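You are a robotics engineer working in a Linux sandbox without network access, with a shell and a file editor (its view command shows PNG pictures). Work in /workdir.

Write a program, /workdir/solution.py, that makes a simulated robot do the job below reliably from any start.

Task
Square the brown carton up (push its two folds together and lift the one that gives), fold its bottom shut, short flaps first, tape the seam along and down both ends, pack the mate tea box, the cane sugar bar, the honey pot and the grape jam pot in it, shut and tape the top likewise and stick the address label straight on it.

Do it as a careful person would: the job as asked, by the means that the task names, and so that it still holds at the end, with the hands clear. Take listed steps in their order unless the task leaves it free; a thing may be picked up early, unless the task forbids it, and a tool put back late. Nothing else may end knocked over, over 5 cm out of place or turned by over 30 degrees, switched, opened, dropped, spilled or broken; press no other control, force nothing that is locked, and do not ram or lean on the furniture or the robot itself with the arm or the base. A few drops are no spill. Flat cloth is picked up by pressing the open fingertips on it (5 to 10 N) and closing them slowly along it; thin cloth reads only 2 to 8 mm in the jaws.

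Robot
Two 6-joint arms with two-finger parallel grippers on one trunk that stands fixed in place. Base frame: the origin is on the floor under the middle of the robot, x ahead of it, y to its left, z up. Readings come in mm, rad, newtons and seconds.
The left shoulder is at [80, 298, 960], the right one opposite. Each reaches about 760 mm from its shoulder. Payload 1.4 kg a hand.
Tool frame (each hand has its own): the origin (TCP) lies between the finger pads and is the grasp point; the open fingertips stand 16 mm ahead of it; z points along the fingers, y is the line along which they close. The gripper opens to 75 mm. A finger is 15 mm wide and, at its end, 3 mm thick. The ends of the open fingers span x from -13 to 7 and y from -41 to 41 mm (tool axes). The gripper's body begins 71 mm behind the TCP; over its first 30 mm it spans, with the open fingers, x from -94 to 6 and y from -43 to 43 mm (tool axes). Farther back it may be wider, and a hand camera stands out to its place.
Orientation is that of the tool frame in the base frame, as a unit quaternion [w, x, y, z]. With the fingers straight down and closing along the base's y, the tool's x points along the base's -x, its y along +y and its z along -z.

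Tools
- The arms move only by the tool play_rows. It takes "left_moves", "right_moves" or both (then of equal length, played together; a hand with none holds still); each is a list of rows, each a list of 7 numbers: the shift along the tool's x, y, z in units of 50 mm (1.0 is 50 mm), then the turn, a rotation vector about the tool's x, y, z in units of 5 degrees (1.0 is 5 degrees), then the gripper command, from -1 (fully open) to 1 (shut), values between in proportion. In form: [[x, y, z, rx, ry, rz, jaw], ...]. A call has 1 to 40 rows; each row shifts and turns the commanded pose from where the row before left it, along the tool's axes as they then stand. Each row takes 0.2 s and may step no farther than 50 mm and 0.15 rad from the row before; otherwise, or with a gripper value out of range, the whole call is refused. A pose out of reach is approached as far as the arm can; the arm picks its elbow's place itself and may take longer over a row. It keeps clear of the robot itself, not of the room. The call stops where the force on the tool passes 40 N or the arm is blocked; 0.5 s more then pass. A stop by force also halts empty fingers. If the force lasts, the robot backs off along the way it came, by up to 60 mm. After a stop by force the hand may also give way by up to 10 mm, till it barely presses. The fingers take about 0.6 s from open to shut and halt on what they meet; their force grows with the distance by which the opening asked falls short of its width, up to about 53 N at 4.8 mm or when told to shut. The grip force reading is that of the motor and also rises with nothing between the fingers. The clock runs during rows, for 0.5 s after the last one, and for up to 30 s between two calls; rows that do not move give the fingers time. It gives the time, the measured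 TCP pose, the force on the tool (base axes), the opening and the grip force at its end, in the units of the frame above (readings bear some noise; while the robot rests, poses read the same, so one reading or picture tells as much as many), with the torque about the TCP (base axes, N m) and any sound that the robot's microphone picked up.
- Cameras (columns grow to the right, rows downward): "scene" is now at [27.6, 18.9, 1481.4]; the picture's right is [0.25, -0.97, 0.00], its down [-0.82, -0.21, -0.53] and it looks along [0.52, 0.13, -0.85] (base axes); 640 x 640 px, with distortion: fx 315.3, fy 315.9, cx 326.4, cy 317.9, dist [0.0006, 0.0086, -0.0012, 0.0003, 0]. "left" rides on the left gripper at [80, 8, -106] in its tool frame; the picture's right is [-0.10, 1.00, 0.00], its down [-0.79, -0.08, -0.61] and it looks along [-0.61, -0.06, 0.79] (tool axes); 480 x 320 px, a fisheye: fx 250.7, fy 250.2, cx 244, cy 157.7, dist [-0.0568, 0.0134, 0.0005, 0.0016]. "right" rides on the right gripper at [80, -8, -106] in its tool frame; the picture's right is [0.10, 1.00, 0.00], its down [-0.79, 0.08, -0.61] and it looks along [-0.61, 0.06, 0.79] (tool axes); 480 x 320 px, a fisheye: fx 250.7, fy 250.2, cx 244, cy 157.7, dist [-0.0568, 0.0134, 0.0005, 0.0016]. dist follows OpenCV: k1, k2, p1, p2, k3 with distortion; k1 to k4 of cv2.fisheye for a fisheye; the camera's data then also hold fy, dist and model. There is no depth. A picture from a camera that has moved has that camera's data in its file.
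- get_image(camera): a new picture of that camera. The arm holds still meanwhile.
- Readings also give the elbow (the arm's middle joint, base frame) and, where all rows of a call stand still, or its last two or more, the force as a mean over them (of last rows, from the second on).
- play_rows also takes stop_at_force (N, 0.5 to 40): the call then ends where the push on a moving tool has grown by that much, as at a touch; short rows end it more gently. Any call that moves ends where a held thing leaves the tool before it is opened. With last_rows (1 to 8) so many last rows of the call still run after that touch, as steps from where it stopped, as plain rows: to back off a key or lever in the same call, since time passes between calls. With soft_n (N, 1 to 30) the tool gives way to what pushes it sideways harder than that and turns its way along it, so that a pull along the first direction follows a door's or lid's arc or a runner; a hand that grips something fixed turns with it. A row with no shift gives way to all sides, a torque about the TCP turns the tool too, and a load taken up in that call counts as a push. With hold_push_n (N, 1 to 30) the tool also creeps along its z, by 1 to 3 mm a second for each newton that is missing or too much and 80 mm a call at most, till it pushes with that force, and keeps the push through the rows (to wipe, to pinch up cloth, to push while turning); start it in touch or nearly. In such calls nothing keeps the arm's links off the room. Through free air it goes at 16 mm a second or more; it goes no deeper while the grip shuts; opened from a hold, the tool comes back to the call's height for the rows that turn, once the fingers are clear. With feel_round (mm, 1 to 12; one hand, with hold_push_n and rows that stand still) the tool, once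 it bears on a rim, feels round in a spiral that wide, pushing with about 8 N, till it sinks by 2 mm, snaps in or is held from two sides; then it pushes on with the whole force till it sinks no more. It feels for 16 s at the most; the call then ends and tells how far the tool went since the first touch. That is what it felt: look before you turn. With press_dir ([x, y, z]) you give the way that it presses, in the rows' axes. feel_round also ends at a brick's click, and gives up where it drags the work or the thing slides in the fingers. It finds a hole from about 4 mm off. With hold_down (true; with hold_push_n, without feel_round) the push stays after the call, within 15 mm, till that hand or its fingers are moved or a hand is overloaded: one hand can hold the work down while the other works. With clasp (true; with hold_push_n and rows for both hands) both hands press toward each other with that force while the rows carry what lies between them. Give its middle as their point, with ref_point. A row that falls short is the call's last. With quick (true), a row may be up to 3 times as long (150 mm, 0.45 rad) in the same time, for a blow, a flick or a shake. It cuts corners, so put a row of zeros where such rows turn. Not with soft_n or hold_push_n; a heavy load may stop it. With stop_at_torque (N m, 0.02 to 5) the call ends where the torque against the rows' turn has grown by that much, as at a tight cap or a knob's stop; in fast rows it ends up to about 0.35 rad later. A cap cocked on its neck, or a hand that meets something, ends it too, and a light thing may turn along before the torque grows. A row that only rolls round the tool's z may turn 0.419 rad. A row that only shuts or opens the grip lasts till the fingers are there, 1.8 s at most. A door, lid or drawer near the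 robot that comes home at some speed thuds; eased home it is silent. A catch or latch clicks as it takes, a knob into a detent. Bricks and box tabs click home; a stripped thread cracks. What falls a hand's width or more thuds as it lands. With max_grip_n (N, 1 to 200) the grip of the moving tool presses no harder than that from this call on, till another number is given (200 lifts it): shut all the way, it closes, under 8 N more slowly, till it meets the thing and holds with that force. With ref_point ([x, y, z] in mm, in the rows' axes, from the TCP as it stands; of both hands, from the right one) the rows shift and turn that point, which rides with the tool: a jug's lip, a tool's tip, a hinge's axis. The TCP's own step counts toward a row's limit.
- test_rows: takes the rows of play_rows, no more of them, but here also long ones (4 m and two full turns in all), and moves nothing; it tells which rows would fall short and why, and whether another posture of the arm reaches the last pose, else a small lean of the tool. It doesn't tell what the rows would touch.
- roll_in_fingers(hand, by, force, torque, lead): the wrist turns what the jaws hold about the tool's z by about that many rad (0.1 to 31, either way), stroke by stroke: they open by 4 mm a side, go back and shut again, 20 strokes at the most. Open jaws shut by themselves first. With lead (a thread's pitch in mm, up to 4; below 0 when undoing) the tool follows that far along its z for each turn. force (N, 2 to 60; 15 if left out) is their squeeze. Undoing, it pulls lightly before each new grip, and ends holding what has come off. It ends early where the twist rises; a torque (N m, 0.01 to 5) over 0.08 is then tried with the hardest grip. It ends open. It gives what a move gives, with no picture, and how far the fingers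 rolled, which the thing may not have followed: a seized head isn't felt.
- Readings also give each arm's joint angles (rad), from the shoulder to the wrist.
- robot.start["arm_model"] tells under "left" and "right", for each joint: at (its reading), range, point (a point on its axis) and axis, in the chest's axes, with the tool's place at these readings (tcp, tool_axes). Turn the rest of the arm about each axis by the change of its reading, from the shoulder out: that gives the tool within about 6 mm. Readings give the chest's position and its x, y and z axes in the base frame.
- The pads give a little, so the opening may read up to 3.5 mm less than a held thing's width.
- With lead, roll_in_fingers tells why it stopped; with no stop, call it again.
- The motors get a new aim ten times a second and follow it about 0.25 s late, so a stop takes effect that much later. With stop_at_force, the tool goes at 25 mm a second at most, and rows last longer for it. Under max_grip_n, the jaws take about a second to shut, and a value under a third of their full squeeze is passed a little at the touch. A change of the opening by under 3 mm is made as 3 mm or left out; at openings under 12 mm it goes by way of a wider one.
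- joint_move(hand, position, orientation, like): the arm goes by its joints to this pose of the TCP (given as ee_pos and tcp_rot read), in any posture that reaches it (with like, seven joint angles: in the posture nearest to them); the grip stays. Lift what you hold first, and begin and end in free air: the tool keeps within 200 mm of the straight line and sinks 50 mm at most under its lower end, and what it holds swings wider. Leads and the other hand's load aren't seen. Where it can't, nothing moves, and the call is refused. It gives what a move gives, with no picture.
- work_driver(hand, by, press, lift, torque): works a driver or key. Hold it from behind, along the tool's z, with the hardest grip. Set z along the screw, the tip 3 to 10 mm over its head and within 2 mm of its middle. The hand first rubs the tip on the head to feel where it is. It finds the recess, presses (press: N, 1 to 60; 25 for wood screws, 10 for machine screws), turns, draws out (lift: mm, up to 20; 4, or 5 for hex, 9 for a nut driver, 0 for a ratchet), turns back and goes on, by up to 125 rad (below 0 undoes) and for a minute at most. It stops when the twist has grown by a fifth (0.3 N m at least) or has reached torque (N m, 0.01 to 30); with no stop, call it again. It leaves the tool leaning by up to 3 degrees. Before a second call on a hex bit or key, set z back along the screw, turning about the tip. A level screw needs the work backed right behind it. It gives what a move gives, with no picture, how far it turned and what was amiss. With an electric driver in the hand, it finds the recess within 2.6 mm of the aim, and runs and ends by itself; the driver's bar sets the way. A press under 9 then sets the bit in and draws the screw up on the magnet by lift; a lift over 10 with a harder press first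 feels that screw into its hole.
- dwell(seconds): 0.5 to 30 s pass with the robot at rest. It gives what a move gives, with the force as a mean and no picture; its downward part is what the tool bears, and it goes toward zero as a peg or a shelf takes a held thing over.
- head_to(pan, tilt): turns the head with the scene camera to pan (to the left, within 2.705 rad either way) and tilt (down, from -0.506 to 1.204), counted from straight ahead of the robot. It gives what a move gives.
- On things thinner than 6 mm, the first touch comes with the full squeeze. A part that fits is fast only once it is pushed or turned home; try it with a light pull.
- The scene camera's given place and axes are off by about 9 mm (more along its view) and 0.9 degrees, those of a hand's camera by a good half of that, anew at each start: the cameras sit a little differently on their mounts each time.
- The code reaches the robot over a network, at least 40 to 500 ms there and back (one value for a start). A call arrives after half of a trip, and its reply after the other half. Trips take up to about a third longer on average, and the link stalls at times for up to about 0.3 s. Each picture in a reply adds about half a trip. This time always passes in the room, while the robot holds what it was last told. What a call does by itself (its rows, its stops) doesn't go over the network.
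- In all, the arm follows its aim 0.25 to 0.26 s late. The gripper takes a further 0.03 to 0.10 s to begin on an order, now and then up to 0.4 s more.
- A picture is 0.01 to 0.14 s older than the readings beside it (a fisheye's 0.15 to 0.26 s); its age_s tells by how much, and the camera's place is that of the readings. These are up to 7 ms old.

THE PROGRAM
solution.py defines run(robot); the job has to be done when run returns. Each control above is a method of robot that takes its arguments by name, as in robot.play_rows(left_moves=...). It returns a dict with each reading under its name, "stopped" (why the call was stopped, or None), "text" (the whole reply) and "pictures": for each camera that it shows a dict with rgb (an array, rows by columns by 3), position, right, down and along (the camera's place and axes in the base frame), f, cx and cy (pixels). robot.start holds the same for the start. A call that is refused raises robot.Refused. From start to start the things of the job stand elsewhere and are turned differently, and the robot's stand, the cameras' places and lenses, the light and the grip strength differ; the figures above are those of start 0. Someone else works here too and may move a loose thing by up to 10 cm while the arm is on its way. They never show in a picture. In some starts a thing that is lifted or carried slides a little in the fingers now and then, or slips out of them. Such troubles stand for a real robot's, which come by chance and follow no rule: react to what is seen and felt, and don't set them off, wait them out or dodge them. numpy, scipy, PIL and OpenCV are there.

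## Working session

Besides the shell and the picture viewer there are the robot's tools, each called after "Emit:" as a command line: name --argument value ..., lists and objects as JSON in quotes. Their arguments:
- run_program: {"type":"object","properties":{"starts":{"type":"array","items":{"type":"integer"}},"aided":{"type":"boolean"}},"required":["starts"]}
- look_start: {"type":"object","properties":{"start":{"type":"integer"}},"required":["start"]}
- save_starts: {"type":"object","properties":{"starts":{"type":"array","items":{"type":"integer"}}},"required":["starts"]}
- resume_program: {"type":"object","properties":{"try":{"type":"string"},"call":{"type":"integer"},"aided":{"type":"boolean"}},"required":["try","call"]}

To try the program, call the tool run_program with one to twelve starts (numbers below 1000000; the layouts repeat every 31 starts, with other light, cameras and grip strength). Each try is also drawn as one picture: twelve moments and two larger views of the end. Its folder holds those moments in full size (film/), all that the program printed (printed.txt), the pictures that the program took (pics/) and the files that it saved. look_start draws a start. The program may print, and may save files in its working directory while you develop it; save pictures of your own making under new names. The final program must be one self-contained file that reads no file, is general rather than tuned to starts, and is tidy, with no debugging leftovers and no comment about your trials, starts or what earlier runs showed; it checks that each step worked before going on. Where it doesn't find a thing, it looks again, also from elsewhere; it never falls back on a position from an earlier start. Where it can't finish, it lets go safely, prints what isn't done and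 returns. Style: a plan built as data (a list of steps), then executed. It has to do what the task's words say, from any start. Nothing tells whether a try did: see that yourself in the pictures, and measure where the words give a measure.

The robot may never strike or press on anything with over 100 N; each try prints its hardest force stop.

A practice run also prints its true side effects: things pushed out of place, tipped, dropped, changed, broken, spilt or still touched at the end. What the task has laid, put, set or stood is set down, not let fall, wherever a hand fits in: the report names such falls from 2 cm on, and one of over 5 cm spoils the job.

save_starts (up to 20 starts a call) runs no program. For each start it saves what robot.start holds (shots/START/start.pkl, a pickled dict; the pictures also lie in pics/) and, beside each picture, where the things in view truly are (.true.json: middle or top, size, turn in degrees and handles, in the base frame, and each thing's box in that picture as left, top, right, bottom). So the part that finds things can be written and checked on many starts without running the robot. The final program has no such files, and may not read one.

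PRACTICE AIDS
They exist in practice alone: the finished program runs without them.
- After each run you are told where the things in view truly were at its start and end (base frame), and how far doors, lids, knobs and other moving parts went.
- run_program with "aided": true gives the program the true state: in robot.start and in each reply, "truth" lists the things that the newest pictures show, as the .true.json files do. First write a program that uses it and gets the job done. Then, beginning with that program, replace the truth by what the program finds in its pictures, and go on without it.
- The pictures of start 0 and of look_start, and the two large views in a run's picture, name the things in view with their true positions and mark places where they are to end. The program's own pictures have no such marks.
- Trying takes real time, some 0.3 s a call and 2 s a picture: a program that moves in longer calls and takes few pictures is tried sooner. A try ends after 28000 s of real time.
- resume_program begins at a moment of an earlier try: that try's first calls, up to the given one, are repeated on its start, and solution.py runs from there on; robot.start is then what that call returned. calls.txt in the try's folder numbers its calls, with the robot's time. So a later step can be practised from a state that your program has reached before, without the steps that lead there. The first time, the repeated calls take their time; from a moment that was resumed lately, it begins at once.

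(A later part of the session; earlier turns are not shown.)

```bash
cd /workdir; cat src/30_motion.py src/40_things.py; cat dev/mk.sh dev/harness.py dev/res.py dev/fake.py dev/o.sh dev/last.sh
```

```text
# ---------------------------------------------------------------- motion


class Trouble(Exception):
    """A step did not work."""


class Arms:
    """Moves the two arms along joint paths and keeps track of what they were last told."""

    def __init__(self, robot):
        self.robot, self.reply = robot, robot.start
        self.aim = {hand: self.pose(hand) for hand in HANDS}
        self.asked = {hand: min(self.opening(hand), FULL_OPENING) for hand in HANDS}
        self.load = {hand: None for hand in HANDS}
        self.adrift = {hand: False for hand in HANDS}

    def call(self, name, **arguments):
        reply = getattr(self.robot, name)(**arguments)
        if "left_ee_pos" in reply:
            self.reply = reply
        return reply

    def pose(self, hand):
        w, x, y, z = self.reply[hand + "_tcp_rot"]
        return np.array(self.reply[hand + "_ee_pos"], float), Rotation.from_quat([x, y, z, w]).as_matrix()

    def tip(self, hand, at=TIP):
        point, axes = self.pose(hand)
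        return point + axes @ at

    def opening(self, hand):
        return self.reply[hand + "_gripper_width"]

    def joints(self, hand):
        return inverse(hand, *self.pose(hand), at=0)[0]

    def aimed(self, hand):
        return inverse(hand, *self.aim[hand], at=0)[0]

    def balls(self, hand, q=None):
        q = self.joints(hand) if q is None else q
        return Balls(*body(hand, q, self.opening(hand), self.extra(hand)))

    def extra(self, hand):
        return self.load[hand] and self.load[hand].balls

    def bearing_load(self, hand, q):
        load = self.load[hand]
        return q if load is None else loaded(hand, q, Z * load.weight, load.centre)

    def push(self, hand, at=TIP):
        """The force that the tool puts on its work, from how far the soft joints lag their aim."""
        q = self.joints(hand)
        torque = STIFFNESS * (self.aimed(hand) - self.bearing_load(hand, q))
        lever = jacobian(hand, q, self.tip(hand, at))[:3].T
        return np.linalg.lstsq(lever / FRICTION[:, None], torque / FRICTION, rcond=None)[0]

    def play(self, paths, pace=30, **options):
        """Plays joint paths of equal length, at most `pace` mm a row. Tells whether they ran to their end."""
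        paths = {hand: np.vstack([self.aimed(hand)] + [within_reach(self.bearing_load(hand, q)) for q in
                                                       np.atleast_2d(path)]) for hand, path in paths.items()}
        counts = np.max([rows_needed(hand, path, pace) for hand, path in paths.items()], axis=0)
        poses = {hand: list(zip(*forward(hand, np.vstack([np.linspace(a, b, n + 1)[1:] for a, b, n in
                                                          zip(path, path[1:], counts)]))))
                 for hand, path in paths.items()}
        for first in range(0, counts.sum(), 40):
            part = {hand: poses[hand][first:first + 40] for hand in poses}
            reply = self.call("play_rows", **{hand + "_moves": self.rows(hand, part[hand]) for hand in part}, **options)
            short = any(hand + " hand out of reach, approached as far as the arm can" in reply for hand in part)
            if reply["stopped"] or short:
                for hand in part:
                    self.aim[hand] = self.pose(hand)
                    self.adrift[hand] |= short and not reply["stopped"]
                return False
        return True

    def anchor(self, hand):
        """After rows that fell short the robot's aim is unknown; a joint move in free air sets it anew."""
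        self.aim[hand], self.adrift[hand] = self.pose(hand), False
        self.call("joint_move", hand=hand, position=list(self.reply[hand + "_ee_pos"]),
                  orientation=list(self.reply[hand + "_tcp_rot"]), like=list(self.reply[hand + "_joint angles"]))

    def rows(self, hand, poses):
        rows = []
        for point, axes in poses:
            last_point, last_axes = self.aim[hand]
            rows.append([*(last_axes.T @ (point - last_point) / 50).tolist(),
                         *(to_rotvec(last_axes.T @ axes) / (5 * DEG)).tolist(),
                         float(1 - 2 * self.asked[hand] / FULL_OPENING)])
            self.aim[hand] = (point, axes)
        return rows

    def grip(self, hand, opening, **options):
        self.asked[hand] = opening
        self.call("play_rows", **{hand + "_moves": self.rows(hand, [self.aim[hand]] * 3)}, **options)

    def relax(self, *hands):
        self.play({hand: self.joints(hand) for hand in hands}, pace=12)

    def shift(self, hand, by, pace=15):
        """Moves the fingertips straight from where they are."""
        steps = np.linspace(0, 1, int(norm(by) / 20) + 2)[1:]
        return self.play({hand: [backed(hand, self.joints(hand), by * step) for step in steps]}, pace)

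    def travel(self, hand, goal, obstacles, opening=None, pace=45):
        """Takes one arm through free air to a posture, round the obstacles and the other arm."""
        if opening is not None:
            self.asked[hand] = opening
        if self.adrift[hand]:
            self.anchor(hand)
        obstacles = obstacles + [self.balls(OTHER[hand])]
        widest = max(self.asked[hand], self.opening(hand))
        if not self.play({hand: route(hand, self.joints(hand), goal, widest, obstacles, self.extra(hand))}, pace):
            raise Trouble(f"the {hand} arm was stopped on its way")

    def park(self, hand, obstacles):
        if np.abs(self.aimed(hand) - parked(hand)).max() > 0.1:
            self.travel(hand, parked(hand), obstacles)

    def begin(self, paths, obstacles):
        """Brings the hands to the first postures of their paths; an idle arm makes way."""
        def room(path):
            return clearance(path.hand, path.q[0], path.opening, [self.balls(OTHER[path.hand])], path.extra)

        if max(path.strain for path in paths) > 20:
            raise Trouble("the arms can't get there")
        paths = sorted(paths, key=room, reverse=True)
        if len(paths) == 1 or room(paths[0]) < 30:
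            self.park(OTHER[paths[0].hand], obstacles)
        for path in paths:
            self.travel(path.hand, path.q[0], obstacles, None if self.load[path.hand] else path.opening)

    def follow(self, paths, part, pace=15, opening=None):
        for path in paths if opening is not None else ():
            self.asked[path.hand] = opening
        if not self.play({path.hand: path.q[part] for path in paths}, pace):
            raise Trouble("an arm was stopped by something in its way")


def rows_needed(hand, path, pace):
    points, axes = forward(hand, np.linspace(path[:-1], path[1:], 9))
    shift = 8 * norm(np.diff(points, axis=0)).max(0)
    turn = 8 * norm(np.diff(axes, axis=0).reshape(8, -1, 9)).max(0) / np.sqrt(2)
    sweep = np.abs(np.diff(path, axis=0)).max(1)
    return np.ceil(np.maximum(shift / pace, np.maximum(turn, sweep) / min(0.12, pace * 0.004)) + 1e-6).astype(int)


def parked(hand):
    return inverse(hand, vec(260, 440 * SIDE[hand], 1030), pointing(35 * SIDE[hand], 15))[0]


def route(hand, start, goal, opening, obstacles, extra):
    """The cheapest chain of straight joint moves; the links between candidates are checked only when needed."""
    nodes = [start, goal]
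    for end in (start, goal):
        point, axes = forward(hand, end)
        inward = unit((arm_base(hand) - point) * vec(1, 1, 0))
        for away in (Z, -axes[:, 2], unit(Z + inward), unit(Z - axes[:, 2])):
            for far in (60, 130, 220):
                nodes.append(within_reach(inverse(hand, point + away * far, axes, at=0)[0]))
    random = np.random.default_rng(0)
    between = start + (goal - start) * random.uniform(0, 1, (60, 1))
    nodes += list(within_reach(between + random.normal(vec(0, -0.5, 0, 0, 0, 0), 0.4, (60, 6))))
    nodes = np.array(nodes)
    gaps = clearance(hand, nodes, opening, obstacles, extra)
    usable = gaps > 15
    usable[:2] = True
    nodes, ends = nodes[usable], gaps[:2]
    length = norm((nodes[:, None] - nodes[None]) * vec(450, 450, 350, 200, 200, 120))
    cost, known = length + 30, np.eye(len(nodes), dtype=bool)
    for _ in range(300):
        before = dijkstra(cost, indices=0, return_predecessors=True)[1]
        chain = [1]
        while chain[0]:
            chain.insert(0, before[chain[0]])
        fresh = [(a, b) for a, b in zip(chain, chain[1:]) if not known[a, b]]
        if not fresh:
            break
        for a, b in fresh:
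            q = np.linspace(nodes[a], nodes[b], int(length[a, b] / 16) + 3)
            wanted = np.full(len(q), 30.0)
            for end, gap in zip((start, goal), ends):
                wanted = np.minimum(wanted, gap - 1 + 0.15 * norm(forward(hand, q)[0] - forward(hand, end)[0]))
            lack = np.maximum(0, wanted - clearance(hand, q, opening, obstacles, extra))
            cost[a, b] = cost[b, a] = length[a, b] + 30 + lack.max() ** 2 * 4 + lack.sum() * 3
            known[a, b] = known[b, a] = True
    return nodes[chain[1:]]


# ---------------------------------------------------------------- the things of the job

LENGTH, WIDTH, HEIGHT, FLAP, CARD = 224.0, 154.0, 101.0, 75.0, 4.0


class Carton:
    """The carton: its middle, its axes (x along the long walls, z through the ends) and its corner angle.

    Flap angles count from open (0) to shut (90), for the ends +z and -z and the walls +x, -x, +y and -y."""

    def __init__(self, centre, axes, upper=(0, 0, 0, 0), lower=(0, 0, 0, 0), corner=90):
        self.centre, self.axes, self.corner = np.asarray(centre, float), axes, corner
        self.upper, self.lower = list(upper), list(lower)

    def but(self, **changes):
        return Carton(**{**vars(self), **changes})

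    def wall(self, index):
        """Middle, outward normal and width of a wall."""
        sign, across = (1, -1)[index % 2], self.axes @ heading(self.corner)
        if index < 2:
            return self.centre + sign * self.axes[:, 0] * LENGTH / 2, sign * np.cross(across, self.axes[:, 2]), WIDTH
        return self.centre + sign * across * WIDTH / 2, sign * self.axes[:, 1], LENGTH

    def flap(self, index, angle, end=1):
        """Middle of the hinge, direction from it to the free edge and outward normal of a flap."""
        middle, normal, _ = self.wall(index)
        up, cos, sin = self.axes[:, 2] * end, np.cos(angle * DEG), np.sin(angle * DEG)
        return middle + up * (HEIGHT / 2 - CARD * (index < 2)), up * cos - normal * sin, normal * cos + up * sin

    def boxes(self, work=()):
        """The panels as obstacles. Walls are numbered 0 to 3, upper flaps 4 to 7 and lower flaps 8 to 11."""
        parts = []
        for index in range(4):
            middle, normal, width = self.wall(index)
            parts.append((middle, normal, self.axes[:, 2], width + CARD, HEIGHT))
        for end, angles in ((1, self.upper), (-1, self.lower)):
            for index, angle in enumerate(angles):
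                hinge, along, normal = self.flap(index, angle, end)
                parts.append((hinge + along * FLAP / 2, normal, along, self.wall(index)[2] - 6, FLAP))
        return [Box(middle, (CARD, width, length), np.column_stack([normal, np.cross(along, normal), along]), k in work)
                for k, (middle, normal, along, width, length) in enumerate(parts)]

    def depth(self):
        """How far its lowest point lies under its middle."""
        return max(self.centre[2] - box.centre[2] + np.abs(box.axes[2]) @ box.half for box in self.boxes())


#!/bin/bash
# mk.sh files... : src + harness + files + stdin -> solution.py
cd /workdir; (cat src/*.py dev/harness.py "$@"; cat) > solution.py; python3 -m py_compile solution.py; date +%T
# ---- dev harness (not in the final program)
import pickle, sys, time
np.set_printoptions(precision=1,suppress=True,linewidth=170)
OUT=open('out.txt','w')
def log(*a): print(*a,file=OUT,flush=True)
class Spy:
    def __init__(s,robot):
        s.r=robot; s.start=robot.start; s.T={}; s.n=0; s.calls=[]; s.arms=None; s.snap=None; s.note(robot.start)
        if 'RESUME' in globals(): s.n=RESUME['n']; s.T=RESUME['T']; s.start=dict(RESUME['reply'])
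    def note(s,r):
        for t in r.get('truth',[]): s.T[t['name'].replace('brown carton ','')]=dict(t,n=s.n)
    def __getattr__(s,name):
        def f(**kw):
            r=getattr(s.r,name)(**kw); s.n+=1; s.note(r); a=s.arms
            last=r if 'left_ee_pos' in r else a.reply
            s.calls.append(dict(n=s.n,name=name,kw=kw if name!='play_rows' else list(kw),T=dict(s.T),pictures=r.get('pictures'),aim=dict(a.aim),asked=dict(a.asked),
                reply={k:v for k,v in last.items() if k not in('text','pictures','truth')},snap=s.snap and s.snap()))
            if r.get('stopped'): log('#%d STOP'%s.n,r['stopped'][:200])
            for k in r:
                if 'out of reach' in k: log('#%d SHORT'%s.n,k[:5],r[k][:120])
            return r
        return f
    def save(s): pickle.dump(dict(start=s.r.start,log=s.calls),open('log.pkl','wb'))
def angles(T):
    return ' '.join(''.join(w[0] for w in k.split()[:2])+':%d'%round(v['now']) for k,v in sorted(T.items(),key=lambda kv:kv[0].split()[1:2]+[kv[0]]) if 'now' in v and abs(v['now'])>=1 and k not in('back wall','left wall'))
def state(say='',*hands):
    c=SPY.T.get('brown carton'); a=SPY.arms
    log('#%d'%SPY.n,say,angles(SPY.T),c and (*map(int,c['centre']),int(c['yaw']),c['tilt']),*['%s%s F%s'%(h[0],a.tip(h).round().astype(int),a.push(h)) for h in hands])
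def pic(c): return SPY.arms.call('get_image',camera=c)['pictures'][c]
def true_carton(T=None):
    """z axis: toward the bottom flaps, or up when it stands; from the newest truth of any parts"""
    T=T or SPY.T; fl={k:v for k,v in T.items() if k.endswith('flap')}; new=max(v.get('n',0) for v in fl.values())
    from scipy.optimize import least_squares
    idx={'right':0,'left':1,'back':2,'front':3}
    th=T['right wall' if T['right wall'].get('n',0)>=T.get('left wall',{}).get('n',-1) else 'left wall']['now']
    def build(p):
        ang=lambda e:[T.get('%s %s flap'%(n,e),{'now':0})['now'] for n in idx]
        return Carton(p[:3],from_rotvec(p[3:]),ang('bottom'),ang('top'),th)
    def res(p):
        c=build(p); r=[]
        for k,v in T.items():
            w=k.split(); wt=1 if v.get('n',0)>=new else 1e-3
            if k=='brown carton': r+=list((c.wall(3)[0]-v['centre'])*wt)
            elif w[-1]=='wall': r+=list((c.wall(idx[w[0]])[0]-v['centre'])*wt)
            elif w[-1]=='flap':
                h,d,n=c.flap(idx[w[0]],v['now'],1 if w[1]=='bottom' else -1); r+=list((h-v['pivot'])*wt)+list((h+d*37.5-v['centre'])*wt)
        return np.array(r)
    s=min((least_squares(res,np.r_[T['brown carton']['centre'],to_rotvec(rot_z(y)@rot_x(r))]) for y in (-80,10,100) for r in (0,90,170)),key=lambda s:s.cost)
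    c=build(s.x)
    if c.axes[2,2]<-.7: c=Carton(c.centre,c.axes*vec(1,-1,-1),[c.lower[i] for i in (0,1,3,2)],[c.upper[i] for i in (0,1,3,2)],180-th)
    return c
def cs(c): return 'C%s yaw %.0f up %s corner %.0f U%s L%s'%(c.centre.round().astype(int),bearing(c.axes[:,0]),(c.axes[:,2]*57.3).round().astype(int),c.corner,np.round(c.upper).astype(int),np.round(c.lower).astype(int))
def see(say='',*hands):
    pic('scene'); a=SPY.arms; c=true_carton(); log('#%d'%SPY.n,say,cs(c),*['%s%s F%s'%(h[0],a.tip(h).round().astype(int),a.push(h)) for h in hands]); return c
def true_obstacles(skip=()):
    o=[Box((700,0,700),(800,1400,80))]
    for n,t in SPY.T.items():
        if 'size' in t and 'centre' in t and n!='brown carton' and n not in skip: o.append(Box(t['centre'],t['size'],rot_z(t['yaw'])))
    return o
def dev_run(robot,main):
    global SPY
    SPY=Spy(robot); a=Arms(SPY); SPY.arms=a
    if 'RESUME' in globals(): a.aim={h:(np.array(v[0]),np.array(v[1])) for h,v in RESUME['aim'].items()}; a.asked=RESUME['asked']
    try: main(a)
    except Exception:
        import traceback; log(traceback.format_exc()[-900:]); print('CRASH')
    finally: SPY.save()
def run(robot): dev_run(robot,main)
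#!/usr/bin/env python3
"""res.py try call -> python source restoring the commanded state"""
import sys,pickle,glob,numpy as np
t=glob.glob(f'/workdir/runs/{int(sys.argv[1]):03d}_*')[0]; L=pickle.load(open(t+'/log.pkl','rb'))
e=[x for x in L['log'] if x['n']==int(sys.argv[2])][0]
if 'cmd' in e: e.update(aim=e['cmd'],asked={h:(1-j)*37.5 for h,j in e['jaw'].items()},reply=e['last'])
print('RESUME=',repr(dict(n=e['n'],aim={h:(v[0].tolist(),v[1].tolist()) for h,v in e['aim'].items()},asked={h:float(v) for h,v in e['asked'].items()},reply=e['reply'],T=e['T'],snap=e.get('snap'))))
#!/usr/bin/env python3
"""kinematic dry run of solution.py"""
import sys,pickle,os
os.chdir('/tmp'); G={}; exec(open('/workdir/solution.py').read(),G); globals().update({k:G[k] for k in 'np from_rotvec Rotation DEG inverse'.split()})
class Fake:
    def __init__(s):
        s.start=pickle.load(open('/workdir/shots/%s/start.pkl'%(sys.argv[1] if len(sys.argv)>1 else 5),'rb')); s.r=dict(s.start)
        q=lambda w:Rotation.from_quat([*w[1:],w[0]]).as_matrix()
        s.P={h:(np.array(s.r[h+'_ee_pos']),q(s.r[h+'_tcp_rot'])) for h in('left','right')}
        if 'RESUME' in G: s.P={h:(np.array(v[0]),np.array(v[1])) for h,v in G['RESUME']['aim'].items()}; s.r.update(G['RESUME']['reply'])
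        s.r['stopped']=None; s.r['truth']=[]
    def play_rows(s,**kw):
        for h in s.P:
            for r in kw.get(h+'_moves',[]):
                assert np.linalg.norm(r[:3])<=1 and np.linalg.norm(r[3:6])*5*DEG<=.15,r
                p,R=s.P[h]; s.P[h]=(p+R@np.array(r[:3])*50,R@from_rotvec(np.array(r[3:6])*5*DEG)); s.r[h+'_gripper_width']=(1-r[6])*37.5
            p,R=s.P[h]; s.r[h+'_ee_pos']=p; x=Rotation.from_matrix(R).as_quat(); s.r[h+'_tcp_rot']=[x[3],*x[:3]]
        return dict(s.r)
    def get_image(s,camera): return dict(pictures={camera:None},stopped=None)
    def __getattr__(s,n): return lambda **k: dict(s.r)
try: G['run'](Fake())
finally: print(''.join(l for l in open('/tmp/out.txt') if not l.startswith('#'))[-2500:])
#!/bin/bash
cd /workdir; P=$(ls -d runs/* | tail -1); cut -c1-${W:-170} $P/out.txt | tail -n ${1:-60}
#!/bin/bash
# last.sh [cols] [width] : montage of the pictures of the newest run
cd /workdir; P=$(ls -d runs/* | tail -1); echo $P; CROP=${CROP:-170,220,490,433} ROT=1 G=0.8 dev/show.py a ${1:-3} ${2:-500} $(ls $P/pics/*.png | grep -v /000_ | tail -n ${N:-12})
```

```bash
cd /workdir; cat dev/ex_fold.py dev/ex_long.py dev/ex_gun.py dev/ex_turn.py; cat dev/show.py; sed -n '/^def run(robot): dev_run/,$p' solution.py | tail -n 60
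```

```text
def pinch_stations(poses,k,o,end=1):
    t,l,r,s=grid(range(-60,61,15),(-8,0,8),(0,180),(-70,-35,0,35,70) if k>1 else (-35,0,35)); st=[]
    for c in poses:
        hinge,d,n=c.flap(k,(c.upper if end>0 else c.lower)[k],end); e=np.cross(n,d); F=np.column_stack([e,n,d])
        st.append((hinge+d*48+e*s[:,None],F@pointing(0,t,l,r),o+c.boxes(),abs(t)/200+abs(s)/300+abs(l)/8))
    return st
def sides(c,pair):
    left=2*pair+int(c.wall(2*pair)[1][1]<0); return {'left':left,'right':left^1}
def true_up(a,c,o,corner=90):
    g=c.but(corner=corner)
    O=[list(pair_paths({h:pinch_stations([c,g],sides(c,pair)[h],o) for h in HANDS},opening=40,rigid=True,roomy=14).values()) for pair in (0,1)]
    log('true_up',[[(p.hand,round(p.strain,1),round(p.cost,1),p.picks[0]) for p in P] for P in O])
    P=[p.padded(Z*50,Z*50) for p in min(O,key=lambda P:sum(p.strain+p.cost for p in P))]
    a.begin(P,o+c.boxes()); a.follow(P,[1]); a.follow(P,[1]*5,opening=0); a.follow(P,[2],8); a.follow(P,[2,2,2,3],opening=40)
def fold_plan(c,pair,angles,o,s=58):
    """both hands push a pair of flaps with closed tips"""
    c=c.but(corner=90)
    S={}; ks=sides(c,pair); tl,ln,ro=grid(range(0,76,15),(-30,-15,0,15,30),range(0,360,30))
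    for h in HANDS:
        k=ks[h]; A=pointing(bearing(-c.wall(k)[1]),tl,ln,ro); S[h]=[]
        for ang,gap in angles:
            up=list(c.upper); up[k]=up[k^1]=ang; cc=c.but(upper=up); hinge,d,n=cc.flap(k,ang)
            S[h].append((touching(hinge+d*s+n*(2+gap),n,A),A,o+cc.boxes(work=[4+k]),(ln/30)**2*.1))
    P=list(pair_paths(S,roomy=10).values())
    for p in P: log(p.hand,'strain %.1f'%p.strain,np.c_[tl,ln,ro][p.picks[::3]].astype(int).tolist())
    return P
def pad_plan(c,pair,angles,o,s=58,w=44):
    c=c.but(corner=90); S={}; ks=sides(c,pair); tl,ln,ro=grid((-10,0,10,20,30,40),(-30,-20,-10,0,10,20,30),(90,270))
    for h in HANDS:
        k=ks[h]; inward=-c.wall(k)[1]; A=pointing(bearing(inward),tl,ln,ro); S[h]=[]; y=A[:,:,1]*np.sign(A[:,:,1]@inward)[:,None]
        for ang,gap in angles:
            up=list(c.upper); up[k]=up[k^1]=ang; cc=c.but(upper=up); hinge,d,n=cc.flap(k,ang)
            S[h].append((hinge+d*s+n*(2+gap)+y*w/2 if gap<40 else hinge+d*(s+gap)+y*w/2+n*14,A,o+[b for i,b in enumerate(cc.boxes()) if i!=4+k],(ln/20)**2*.2+((tl-ang/4)/20)**2*.3))
    P=list(pair_paths(S,roomy=10,opening=w).values())
    for p in P: log(p.hand,'strain %.1f'%p.strain,np.c_[tl,ln,ro][p.picks[::2]].astype(int).tolist())
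    return P
def pushed(P,c,pair,A,f):
    ks=sides(c,pair)
    for p in P:
        p.q=np.array([loaded(p.hand,q,-c.flap(ks[p.hand],ang)[2]*f*(gap==0)) for q,(ang,gap) in zip(p.q,A)])
    return P
def with_flap(c,k,ang):
    up=list(c.upper); up[k]=ang; return c.but(upper=up)
def bridge_st(c,k,o,angles,off=22,es=(-1,)):
    side=-c.wall(k)[1]; e,ya=grid(es,(-8,0,8)); hd=bearing(c.axes[:,0])+(e<0)*180+ya
    return [(c.centre+Z*(HEIGHT/2-12)+side*off+heading(hd)*58,pointing(hd,58),o,abs(ya)/8*.3) for _ in angles]
def turn_st(c,k,o,angles):
    t,r,s=grid((-70,-60,-50,50,60,70),(0,180),(-90,-80,80,90)); st=[]; c=c.but(upper=[90,90,*c.upper[2:]])
    for ang in angles:
        hinge,d,n=c.flap(k,ang); e=np.cross(n,d); F=np.column_stack([e,n,d])
        st.append((hinge+d*52+e*s[:,None],F@pointing(0,t,0,r),o+[b for i,b in enumerate(with_flap(c,k,ang).boxes()) if i!=4+k],abs(t)/200+abs(s)/300))
    return st,np.c_[t,r,s]
def long_plan(c,o,top=68):
    an=(0,14,28,42,55,top); O=[]
    for A in HANDS:
        for k in (2,3):
            B=OTHER[A]; pa=Path(A,bridge_st(c,k,o,[0]),10); st,ch=turn_st(c,k,o,an)
            pb=Path(B,[(p,x,ob+[pa.balls(0)]*(i<4),d) for i,(p,x,ob,d) in enumerate(st)],20,rigid=True,roomy=14)
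            O.append((pa.strain+pb.strain+pb.cost,k,pa,pb,an)); log(A,k,'%.1f %.1f'%(pa.strain,pb.strain),ch[pb.picks[0]])
    return min(O,key=lambda x:x[0])[1:]
def turn_flap(a,pb,idx,down=8):
    a.play({pb.hand:[loaded(pb.hand,pb.q[i],-Z*down) for i in idx]},8)
def let_go(a,pb,c,k,ang):
    h=pb.hand; a.relax(h); a.grip(h,30); a.shift(h,c.flap(k,ang-15)[1]*45)
def pad_st(c,k,angles,o,s=58,w=44,offs=(-50,0,50)):
    inward=-c.wall(k)[1]; tl,ln,ro,of=grid((-10,0,10,20,30,40),(-45,-30,-15,0,15,30,45),(90,270),offs)
    A=pointing(bearing(inward),tl,ln,ro); y=A[:,:,1]*np.sign(A[:,:,1]@inward)[:,None]; e=np.cross(Z,inward)*of[:,None]; S=[]
    for ang,gap in angles:
        cc=with_flap(c,k,ang); hinge,d,n=cc.flap(k,ang)
        S.append((e+y*w/2+(hinge+d*s+n*(2+gap) if gap<40 else hinge+d*(s+gap)+n*14),A,o+[b for i,b in enumerate(cc.boxes()) if i!=4+k],(ln/20)**2*.2+((tl-20)/20)**2*.3+abs(of)/200))
    return S,np.c_[tl,ln,ro,of]
def pad_path(a,h,c,k,angles,o,f=3,**kw):
    S,ch=pad_st(c,k,angles,o+[a.balls(OTHER[h])],**kw); p=Path(h,S,44,rigid=True,roomy=12); log(h,k,'strain %.1f'%p.strain,ch[p.picks[0]])
    assert p.strain<20
    p.q=np.array([loaded(h,q,-c.flap(k,ang)[2]*f*(gap==0)) for q,(ang,gap) in zip(p.q,angles)]); return p
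def tip_path(a,h,c,k,angles,o,f=3,s=55,offs=(-60,-30,0,30,60)):
    inward=-c.wall(k)[1]; tl,ln,ro,of=grid((15,30,45,60),(-45,-30,-15,0,15,30,45),range(0,360,45),offs)
    A=pointing(bearing(inward),tl,ln,ro); e=np.cross(Z,inward)*of[:,None]; S=[]
    for ang,gap in angles:
        cc=with_flap(c,k,ang); hinge,d,n=cc.flap(k,ang)
        S.append((touching(e+hinge+d*s+n*(2+gap),n,A),A,o+[a.balls(OTHER[h])]+cc.boxes(work=[4+k]),(ln/30)**2*.2+((tl-45)/20)**2*.3+abs(of)/200))
    p=Path(h,S,0,rigid=True,roomy=10); log(h,k,'strain %.1f'%p.strain,np.c_[tl,ln,ro,of][p.picks[0]]); assert p.strain<20
    p.q=np.array([loaded(h,q,-c.flap(k,ang)[2]*f*(gap==0)) for q,(ang,gap) in zip(p.q,angles)]); return p
GUN_BALLS=np.array([(-115+30*np.cos(t),55+30*np.sin(t),z,24) for t in np.arange(6)*np.pi/3 for z in (-6,6)]+[(x,24.5,0,16) for x in (-285,-260,-235,-210,-185)]+[(-50,18,z,14) for z in (-14,14)],float)
class Held:
    """tip at `point`, tool attitude `axes`, both in the thing's frame"""
    def __init__(s,point,axes,balls=GUN_BALLS,weight=4.6,centre=vec(-128,45,0)):
        s.axes=axes; s.at=s.tool(point,vec(0,0,0)); s.balls=np.c_[s.tool(point,balls[:,:3]),balls[:,3]]; s.weight=weight; s.centre=s.tool(point,centre)
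    def tool(s,point,p): return (p-point)@s.axes+TIP
def gun_axes(head,al,lean=0): return rot_z(head)@rot_x(lean)@rot_y(al)@rot_x(90)
def grip_of(rev,tilt,x=-201,side=1): return Held(vec(x,24.5,-16*side),rot_x(90-90*side)@pointing(0,tilt,0,180*rev))
def stroke(c,down=50):
    L=LENGTH/2+2; top=HEIGHT/2+CARD; r=12
    return [(L+r,top-down,(86,92)),(L+r,top-4,(80,86,92)),(L+r*.7,top+r*.7,(60,70,80,90)),(L-10,top+r,(50,60,70,80)),(L/2,top+r,(30,45,60,70)),(0,top+r,(20,30,45,60,70)),(-L/2,top+r,(20,30,45,60)),(-L+5,top+r,(20,30,40,50)),(-L-r,top-4,(10,20,30,40)),(-L-r,top-down,(10,20,30,40)),(-L-r,top-down,(65,))]
def stroke_path(h,g,c,o,e=1):
    v=c.axes[:,0]*e; hd=bearing(v)
    return Path(h,[(c.centre+v*x+Z*z,gun_axes(hd,np.array(al))@g.axes,o,0) for x,z,al in stroke(c)],22,at=g.at,extra=g.balls,stride=50)
def true_gun():
    t=SPY.T['red tape gun']; R=rot_z(t['yaw']); return np.array(t['centre'])+R@vec(143,-45.5,0),R
def gq(g,p,R,h='right'): return inverse(h,p,R@g.axes,g.at)
def take_gun(a,g,p,R,o):
    q=gq(g,p,R)[0]; a.travel('right',backed('right',q,Z*70),o,60); a.play({'right':[backed('right',q,Z*30),q]},12); a.grip('right',0); a.load['right']=g
    log('gun width',a.opening('right'))
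def drop_gun(a):
    a.load['right']=None; a.relax('right'); a.grip('right',60); a.shift('right',Z*70)
def swung(p,R,by):
    hub=p+R@vec(-115,55,0); return hub+rot_z(by)@(p-hub),rot_z(by)@R
def gun_now(a,g): 
    P,A=a.pose('right'); return P+A@g.at,A@g.axes.T
def gun_log(a,g,say=''):
    p,R=gun_now(a,g); t=SPY.T['red tape gun']; log('#%d'%SPY.n,say,'roller',p.round(),'al %.0f lean %.0f'%(-np.arcsin(R[2,0])/DEG,np.arcsin(R[2,2])/DEG),'F',a.push('right',g.at),'w',a.opening('right'),'truth-model',(np.array(t['centre'])-p-R@vec(-143,45.5,0)).round() if t['n']==SPY.n else '')
def hold_path(c,o,x=-80,h='left'):
    tl,ln,ro=grid((10,20,30,40),(0,),(0,180)); A=pointing(bearing(c.axes[:,0]),tl,ln,ro); top=c.centre+Z*(HEIGHT/2+CARD)+c.axes[:,0]*x
    p=Path(h,[(top+Z*z,A,o,abs(tl-30)/30) for z in (80,45,20,2)],75,rigid=True); log('hold',p.strain,p.picks[0]); return p
def gun_q(g,c,x,z,al,f=vec(0,0,0),y=0):
    q,m=inverse('right',c.centre+c.axes[:,0]*x+c.axes[:,1]*y+Z*z,gun_axes(bearing(c.axes[:,0]),al)@g.axes,g.at)
    assert m>2,(x,z,al,m); return loaded('right',q,c.axes@f,g.at)
def gsee(a,g,c,say=''):
    pic('scene'); p,R=gun_now(a,g); t=SPY.T['red tape gun']; cc=true_carton()
    log('#%d'%SPY.n,say,'rol',((p-cc.centre)@cc.axes).round(),'al %.0f'%(-np.arcsin(R[2,0])/DEG),'F',a.push('right',g.at)@c.axes,'w %.0f'%a.opening('right'),'t-m',((np.array(t['centre'])-p-R@vec(-143,45.5,0))@c.axes).round(),cs(cc),[k for k in SPY.T if 'tape' in k and 'gun' not in k])
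def true_roller():
    t=SPY.T['red tape gun']; return np.array(t['centre']),np.array(t['handles'][0])
def calibrate(a,g):
    pic('scene'); p,R=gun_now(a,g); c,h=true_roller(); d=unit(c-h); m=unit(R@vec(92,21,0)); Rc=from_rotvec(np.cross(m,d))@R
    pc=c+Rc@vec(143,-45.5,0); return pc-p
class Stroke:
    def __init__(s,a,g,c,off): s.a,s.g,s.c,s.off=a,g,c,off
    def now(s): p,R=gun_now(s.a,s.g); return (p+s.off-s.c.centre)@s.c.axes
    def q(s,x,z,al,f=vec(0,0,0),y=0):
        o=s.off@s.c.axes; return gun_q(s.g,s.c,x-o[0],z-o[2],al,f,y-o[1])
    def go(s,way,say='',left=None,pace=6,look=False):
        a=s.a; P={'right':[s.q(*w) for w in way]}
        if left is not None: P['left']=[left]*len(way)
        a.play(P,pace); heard=a.reply.get('heard','')
        if look: pic('scene')
        log('#%d'%SPY.n,say,s.now().round(),'F',a.push('right',s.g.at)@s.c.axes,heard,cs(true_carton()) if look else '')
def steady_path(c,o):
    tl,ln,ro,x=grid((0,15,30,45),(-45,-30,-15,0),(-90,-45,0,45,90),(-20,20,60)); A=pointing(bearing(c.axes[:,0]),tl,ln,ro); top=c.centre+Z*(HEIGHT/2+CARD)+c.axes[:,0]*x[:,None]+c.axes[:,1]*48
    p=Path('left',[(top+Z*z,A,o,abs(ln)/100+tl/150) for z in (40,2)],0,rigid=True); p.choice=np.c_[tl,ln,ro,x][p.picks[0]]; return p
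def near_sweep(g,c):
    return [Balls(*body('right',gun_q(g,c,x,z,al),22,g.balls)) for x,z,al in ((-60,66,40),(-110,66,30),(-126,0,25),(-126,0,45),(-126,0,70))]
def clasp_plan(carton,pair,roll,spot,head,obstacles,grab=vec(0,0,0),spread=60):
    """carton.axes[:,pair] is the clasp axis; it is turned by roll about it and ends heading head at spot"""
    axis=carton.axes[:,pair]; h0=bearing(axis); swing=wrap(head-h0,180); n=int(max(abs(roll),abs(swing)*1.5)/15+.99)
    att=lambda t:rot_z(swing*t)@from_rotvec(axis*roll*t*DEG)@carton.axes
    high=740+15+max(carton.moved(carton.centre,att(t)).depth() for t in np.linspace(0,1,n+1))
    end=vec(*spot,740+carton.moved(carton.centre,att(1)).depth())
    up0,up1=vec(*carton.centre[:2],high),vec(*spot,high)
    S=[(carton,30),(carton,0),(carton.moved((carton.centre+up0)/2,carton.axes),0)]+[(carton.moved(up0+(up1-up0)*t,att(t)),0) for t in np.linspace(0,1,n+1)]
    S+=[(carton.moved((up1+end)/2,att(1)),0),(carton.moved(end,att(1)),0),(carton.moved(end,att(1)),30)]
    wall={h:2*pair+int(axis[1]*SIDE[h]<0) for h in HANDS}
    def contact(c,h,gap): m,nrm,_=c.wall(wall[h]); return m+c.axes@grab+nrm*(2+gap),nrm
    obs=[obstacles+c.boxes(work=range(12)) for c,_ in S]
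    best=None
    for drv in HANDS:
        piv=OTHER[drv]; sw=np.arange(-35,41,7.5)
        tl,az,ro=grid((15,30,45,58),range(0,360,30),range(0,360,30))
        st=[]
        for (c,gap),o in zip(S,obs):
            p,nrm=contact(c,piv,gap); base=pointing(bearing(-nrm),90)
            st.append((p,base@rot_z(az)@rot_y(tl)@rot_z(ro-az),o,(tl/60)**2*.3))
        qp,_,wp=best_path(piv,st,0)
        for a0 in range(0,360,15):
            p,nrm=contact(carton,drv,0); rel=carton.axes.T@pointing(bearing(-nrm),90)@rot_z(a0)
            st=[(contact(c,drv,gap)[0],c.axes@rel@rot_y(sw),o,(sw/40)**2*.2) for (c,gap),o in zip(S,obs)]
            if min(inverse(drv,p,R)[1].max() for p,R,_,_ in st)<2.5: continue
            qd,pk,wd=best_path(drv,st,spread)
            if best is None or wd+wp<best[0]: best=wd+wp,drv,{drv:qd,piv:qp},S,a0,sw[pk],wall,(wd,wp)
    return best
def clasp_run(a,plan,carton,obstacles,f=7,spread=60):
    w,drv,Q,S,a0,sw,wall,ws=plan; log('clasp',ws,drv,a0,sw)
    for h in HANDS: a.travel(h,Q[h][0],obstacles+carton.boxes(),spread if h==drv else 0)
    pic('scene'); state('at',*HANDS)
    nrm=lambda k,h:S[k][0].wall(wall[h])[1]
    a.play({h:inverse(h,forward(h,Q[h][1])[0]-nrm(1,h)*9,forward(h,Q[h][1])[1],at=0)[0] for h in HANDS},pace=6); state('touch',*HANDS)
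    cmd=lambda ks:{h:[loaded(h,Q[h][k],-nrm(k,h)*f+Z*.6) for k in ks] for h in HANDS}
    a.play(cmd([1]),pace=6); state('clasp',*HANDS)
    a.play(cmd([2,3]),pace=12); state('lift',*HANDS); n=len(S)
    for k in range(4,n-3,3): a.play(cmd(range(k,min(k+3,n-3))),pace=20); state('turn',*HANDS); pic('scene')
    a.play(cmd([n-3,n-2]),pace=10); state('down',*HANDS)
    a.play({h:Q[h][n-2:] for h in HANDS},pace=8); pic('scene'); state('off',*HANDS)
#!/usr/bin/env python3
"""show.py out cols scale file[:x0,y0,x1,y1] ...   montage"""
import sys,cv2,numpy as np,os
out,cols,sc=sys.argv[1],int(sys.argv[2]),float(sys.argv[3])
ims=[]
for a in sys.argv[4:]:
    f,_,c=a.partition(':'); im=cv2.imread(f)
    if im is None: print('missing',f); continue
    if c:
        x0,y0,x1,y1=map(int,c.split(',')); im=im[y0:y1,x0:x1]
    elif os.environ.get('CROP') and im.shape[0]==im.shape[1]:
        x0,y0,x1,y1=map(int,os.environ['CROP'].split(',')); im=im[y0:y1,x0:x1]
    if os.environ.get('ROT') and ('left' in f or 'right' in f): im=im[::-1,::-1]
    s=sc if sc<20 else sc/im.shape[1]
    im=cv2.resize(im,None,fx=s,fy=s,interpolation=cv2.INTER_CUBIC if s>1 else cv2.INTER_AREA)
    if os.environ.get('G'): im=(255*(im/255.)**float(os.environ['G'])).astype(np.uint8)
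    cv2.putText(im,os.path.basename(f)[:-4],(3,14),0,0.5,(0,255,255),1)
    ims.append(im)
H=max(i.shape[0] for i in ims); W=max(i.shape[1] for i in ims)
rows=(len(ims)+cols-1)//cols
M=np.zeros((H*rows,W*cols,3),np.uint8)
for k,i in enumerate(ims): M[k//cols*H:k//cols*H+i.shape[0],k%cols*W:k%cols*W+i.shape[1]]=i
cv2.imwrite('/workdir/v/'+out+'.png',M); print(M.shape)
    t=SPY.T['red tape gun']; R=rot_z(t['yaw']); return np.array(t['centre'])+R@vec(143,-45.5,0),R
def gq(g,p,R,h='right'): return inverse(h,p,R@g.axes,g.at)
def take_gun(a,g,p,R,o):
    q=gq(g,p,R)[0]; a.travel('right',backed('right',q,Z*70),o,60); a.play({'right':[backed('right',q,Z*30),q]},12); a.grip('right',0); a.load['right']=g
    log('gun width',a.opening('right'))
def drop_gun(a):
    a.load['right']=None; a.relax('right'); a.grip('right',60); a.shift('right',Z*70)
def swung(p,R,by):
    hub=p+R@vec(-115,55,0); return hub+rot_z(by)@(p-hub),rot_z(by)@R
def gun_now(a,g): 
    P,A=a.pose('right'); return P+A@g.at,A@g.axes.T
def gun_log(a,g,say=''):
    p,R=gun_now(a,g); t=SPY.T['red tape gun']; log('#%d'%SPY.n,say,'roller',p.round(),'al %.0f lean %.0f'%(-np.arcsin(R[2,0])/DEG,np.arcsin(R[2,2])/DEG),'F',a.push('right',g.at),'w',a.opening('right'),'truth-model',(np.array(t['centre'])-p-R@vec(-143,45.5,0)).round() if t['n']==SPY.n else '')
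def hold_path(c,o,x=-80,h='left'):
    tl,ln,ro=grid((10,20,30,40),(0,),(0,180)); A=pointing(bearing(c.axes[:,0]),tl,ln,ro); top=c.centre+Z*(HEIGHT/2+CARD)+c.axes[:,0]*x
    p=Path(h,[(top+Z*z,A,o,abs(tl-30)/30) for z in (80,45,20,2)],75,rigid=True); log('hold',p.strain,p.picks[0]); return p
def gun_q(g,c,x,z,al,f=vec(0,0,0),y=0):
    q,m=inverse('right',c.centre+c.axes[:,0]*x+c.axes[:,1]*y+Z*z,gun_axes(bearing(c.axes[:,0]),al)@g.axes,g.at)
    assert m>2,(x,z,al,m); return loaded('right',q,c.axes@f,g.at)
def gsee(a,g,c,say=''):
    pic('scene'); p,R=gun_now(a,g); t=SPY.T['red tape gun']; cc=true_carton()
    log('#%d'%SPY.n,say,'rol',((p-cc.centre)@cc.axes).round(),'al %.0f'%(-np.arcsin(R[2,0])/DEG),'F',a.push('right',g.at)@c.axes,'w %.0f'%a.opening('right'),'t-m',((np.array(t['centre'])-p-R@vec(-143,45.5,0))@c.axes).round(),cs(cc),[k for k in SPY.T if 'tape' in k and 'gun' not in k])
def true_roller():
    t=SPY.T['red tape gun']; return np.array(t['centre']),np.array(t['handles'][0])
def calibrate(a,g):
    pic('scene'); p,R=gun_now(a,g); c,h=true_roller(); d=unit(c-h); m=unit(R@vec(92,21,0)); Rc=from_rotvec(np.cross(m,d))@R
    pc=c+Rc@vec(143,-45.5,0); return pc-p
class Stroke:
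    def __init__(s,a,g,c,off): s.a,s.g,s.c,s.off=a,g,c,off
    def now(s): p,R=gun_now(s.a,s.g); return (p+s.off-s.c.centre)@s.c.axes
    def q(s,x,z,al,f=vec(0,0,0),y=0):
        o=s.off@s.c.axes; return gun_q(s.g,s.c,x-o[0],z-o[2],al,f,y-o[1])
    def go(s,way,say='',left=None,pace=6,look=False):
        a=s.a; P={'right':[s.q(*w) for w in way]}
        if left is not None: P['left']=[left]*len(way)
        a.play(P,pace); heard=a.reply.get('heard','')
        if look: pic('scene')
        log('#%d'%SPY.n,say,s.now().round(),'F',a.push('right',s.g.at)@s.c.axes,heard,cs(true_carton()) if look else '')
def steady_path(c,o):
    tl,ln,ro,x=grid((0,15,30,45),(-45,-30,-15,0),(-90,-45,0,45,90),(-20,20,60)); A=pointing(bearing(c.axes[:,0]),tl,ln,ro); top=c.centre+Z*(HEIGHT/2+CARD)+c.axes[:,0]*x[:,None]+c.axes[:,1]*48
    p=Path('left',[(top+Z*z,A,o,abs(ln)/100+tl/150) for z in (40,2)],0,rigid=True); p.choice=np.c_[tl,ln,ro,x][p.picks[0]]; return p
def near_sweep(g,c):
    return [Balls(*body('right',gun_q(g,c,x,z,al),22,g.balls)) for x,z,al in ((-60,66,40),(-110,66,30),(-126,0,25),(-126,0,45),(-126,0,70))]
def main(a):
    o=true_obstacles(['red tape gun']); c=true_carton(); g=a.load['right']=grip_of(1,10,-192); L=114; top=54.5
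    c=Carton(c.centre,rot_z(bearing(c.axes[:,0])),[90]*4); ql=a.joints('left'); v=c.axes[:,0]
    S=Stroke(a,g,c,calibrate(a,g)); log(S.off@c.axes)
    hold=lambda f:loaded('left',ql,-Z*16+v*f)
    S.go([(L+25,top-62,96),(L+8,top-62,96)],'touch'); x=S.now()[0]
    for k,f in enumerate((0.5,1,1.5,2,3)):
        S.go([(x,top-62+12*k,96,-X*f)],'press %.1f'%f,hold(f)); x=S.now()[0]
        S.go([(x,top-50+12*k,96,-X*f)],'up',hold(f)); x=S.now()[0]
    S.go([(x,top+5,90,-X*1),(x-4,top+20,85)],'above',hold(1)); pic('left')
    S.go([(L-10,top+20,78),(L-12,top+6,75)],'down',hold(1)); z=S.now()[2]
    S.go([(L-12,z,75,-Z*6)],'press',hold(1),look=True); z=S.now()[2]
    for x in (80,55,30): S.go([(x,z,75,-Z*6-X*1)],'top',hold(1)); z=S.now()[2]
    a.relax('left'); a.shift('left',Z*60-v*40); a.park('left',o+c.boxes())
    for x,al in ((0,65),(-35,55),(-70,40)): S.go([(x,z,al,-Z*5-X*1)],'top'); z=S.now()[2]
    o+=c.boxes(work=[4,5,6,7]); p=steady_path(c,o+[Balls(*body('right',gun_q(g,c,x,z,al),22,g.balls)) for x,z,al in ((-70,66,40),(-126,0,25),(-126,0,50))]); log(p.strain,p.choice)
    a.travel('left',p.q[0],o,0); a.play({'left':p.q[1]},8); a.play({'left':loaded('left',p.q[1],-Z*12)},8); pic('scene')
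```

View /workdir/start0/pics/000_scene.png

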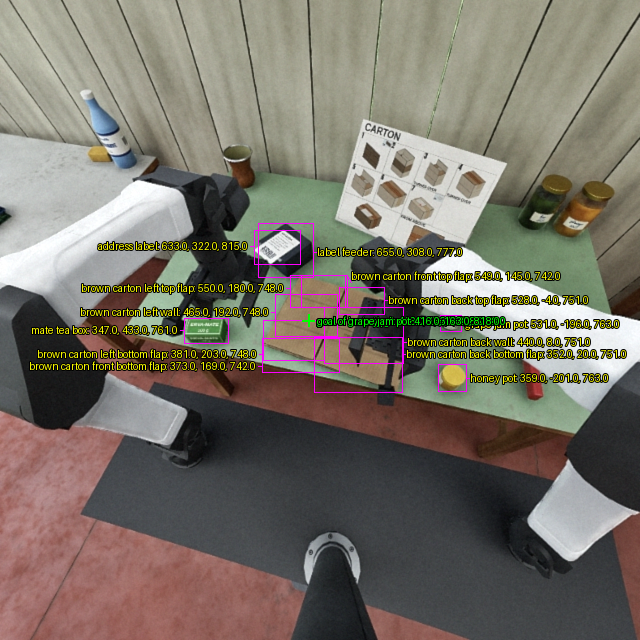

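```bash
cd /workdir; ls runs | tr '\n' ' '; ls runs/025_start5; for r in 011 025; do echo "== $r"; ls runs/${r}_*/*.py; sed -n '/^def main/,$p' runs/${r}_*/solution.py | head -60; done
```

```text
003_start17 004_start17 005_start17 006_start5 007_start5 008_start5 009_start5 010_start5 011_start5 012_start17 013_start17 014_start17 015_start17 016_start5 017_start5 018_start5 019_start5 020_start5 021_start5 022_start5 023_start5 024_start5 025_start5 026_start5 027_start5 028_start5 029_start5 030_start5 031_start5 032_start5 033_start5 034_start5 035_start5 036_start5 037_start5 038_start5 039_start5 040_start5 041_start5 042_start5 043_start5 044_start5 045_start5 046_start5 047_start5 048_start5 049_start5 050_start5 051_start5 calls.txt
film
film.png
log.pkl
out.txt
pics
printed.txt
solution.py
== 011
runs/011_start5/solution.py
def main(b):
    yaw=-76; u=hd(yaw); c=A(423,-1,740); Ap=c-110*u; B=c+110*u; C=B+150*u
    RL=tool(yaw+90,10,-55); RR=tool(yaw+90,10,10)
    b.jgo('left',tcp(Ap-15*u+Z*40,RL),RL,jaw=1)
    b.jgo('right',tcp(C+15*u+Z*40,RR),RR,jaw=1)
    b.pic('scene')
    both(b,(tcp(Ap-15*u-Z*2,RL),RL),(tcp(C+15*u+Z*0,RR),RR))
    pl=tcp(Ap-Z*1,RL)
    def at(th,f):
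        e=B+150*(u*np.cos(th*D)+Z*np.sin(th*D))+Z*3; d=unit(Ap-e)
        R=tool(yaw+90,10+th/4,10)
        both(b,loaded('left',pl,RL,-d*f*A(1,1,0)-Z*2),loaded('right',tcp(e+u*8-Z*min(3+th,15),R),R,d*f),step=5); state(b,(th,f))
    for th,f in ((0,4),(2,8),(5,10),(8,12),(15,10),(30,6),(45,4),(60,3),(75,3),(90,3),(105,3)):
        at(th,f)
    b.pic('scene')
    b.by('right',u*60,step=10); state(b)
    b.call('dwell',seconds=3); state(b)
    b.pic('scene');b.pic('right')
    b.call('dwell',seconds=20); state(b)
== 025
runs/025_start5/solution.py
def main(a):
    u=heading(-79); c=np.array(SPY.T['brown carton']['centre']); B=c+u*110+Z*0
    log(a.pose('right')[1][:,2]*10,a.pose('left')[1][:,2]*10)
    R=pointing(10,0,0,0); p,R=a.pose('right')
    def at(th,s=125):
        d=u*np.cos(th*DEG)+Z*np.sin(th*DEG); n=u*np.sin(th*DEG)-Z*np.cos(th*DEG)
        return inverse('right',B+d*s+n*6,R)[0]
    cur=104
    for peak in (116,128,140):
        a.play({'right':[at(t) for t in np.linspace(cur,peak,6)]},pace=10); pic('scene'); state('peak %d'%peak,'right')
        for th in range(peak-12,60,-12):
            a.play({'right':[at(th+6),at(th)]},pace=8); pic('scene'); state('  back %d'%th,'right'); cur=th
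            if SPY.T['right wall']['now']>th+14: break
        a.call('dwell',seconds=10); pic('scene'); state('  dwell','right')
```

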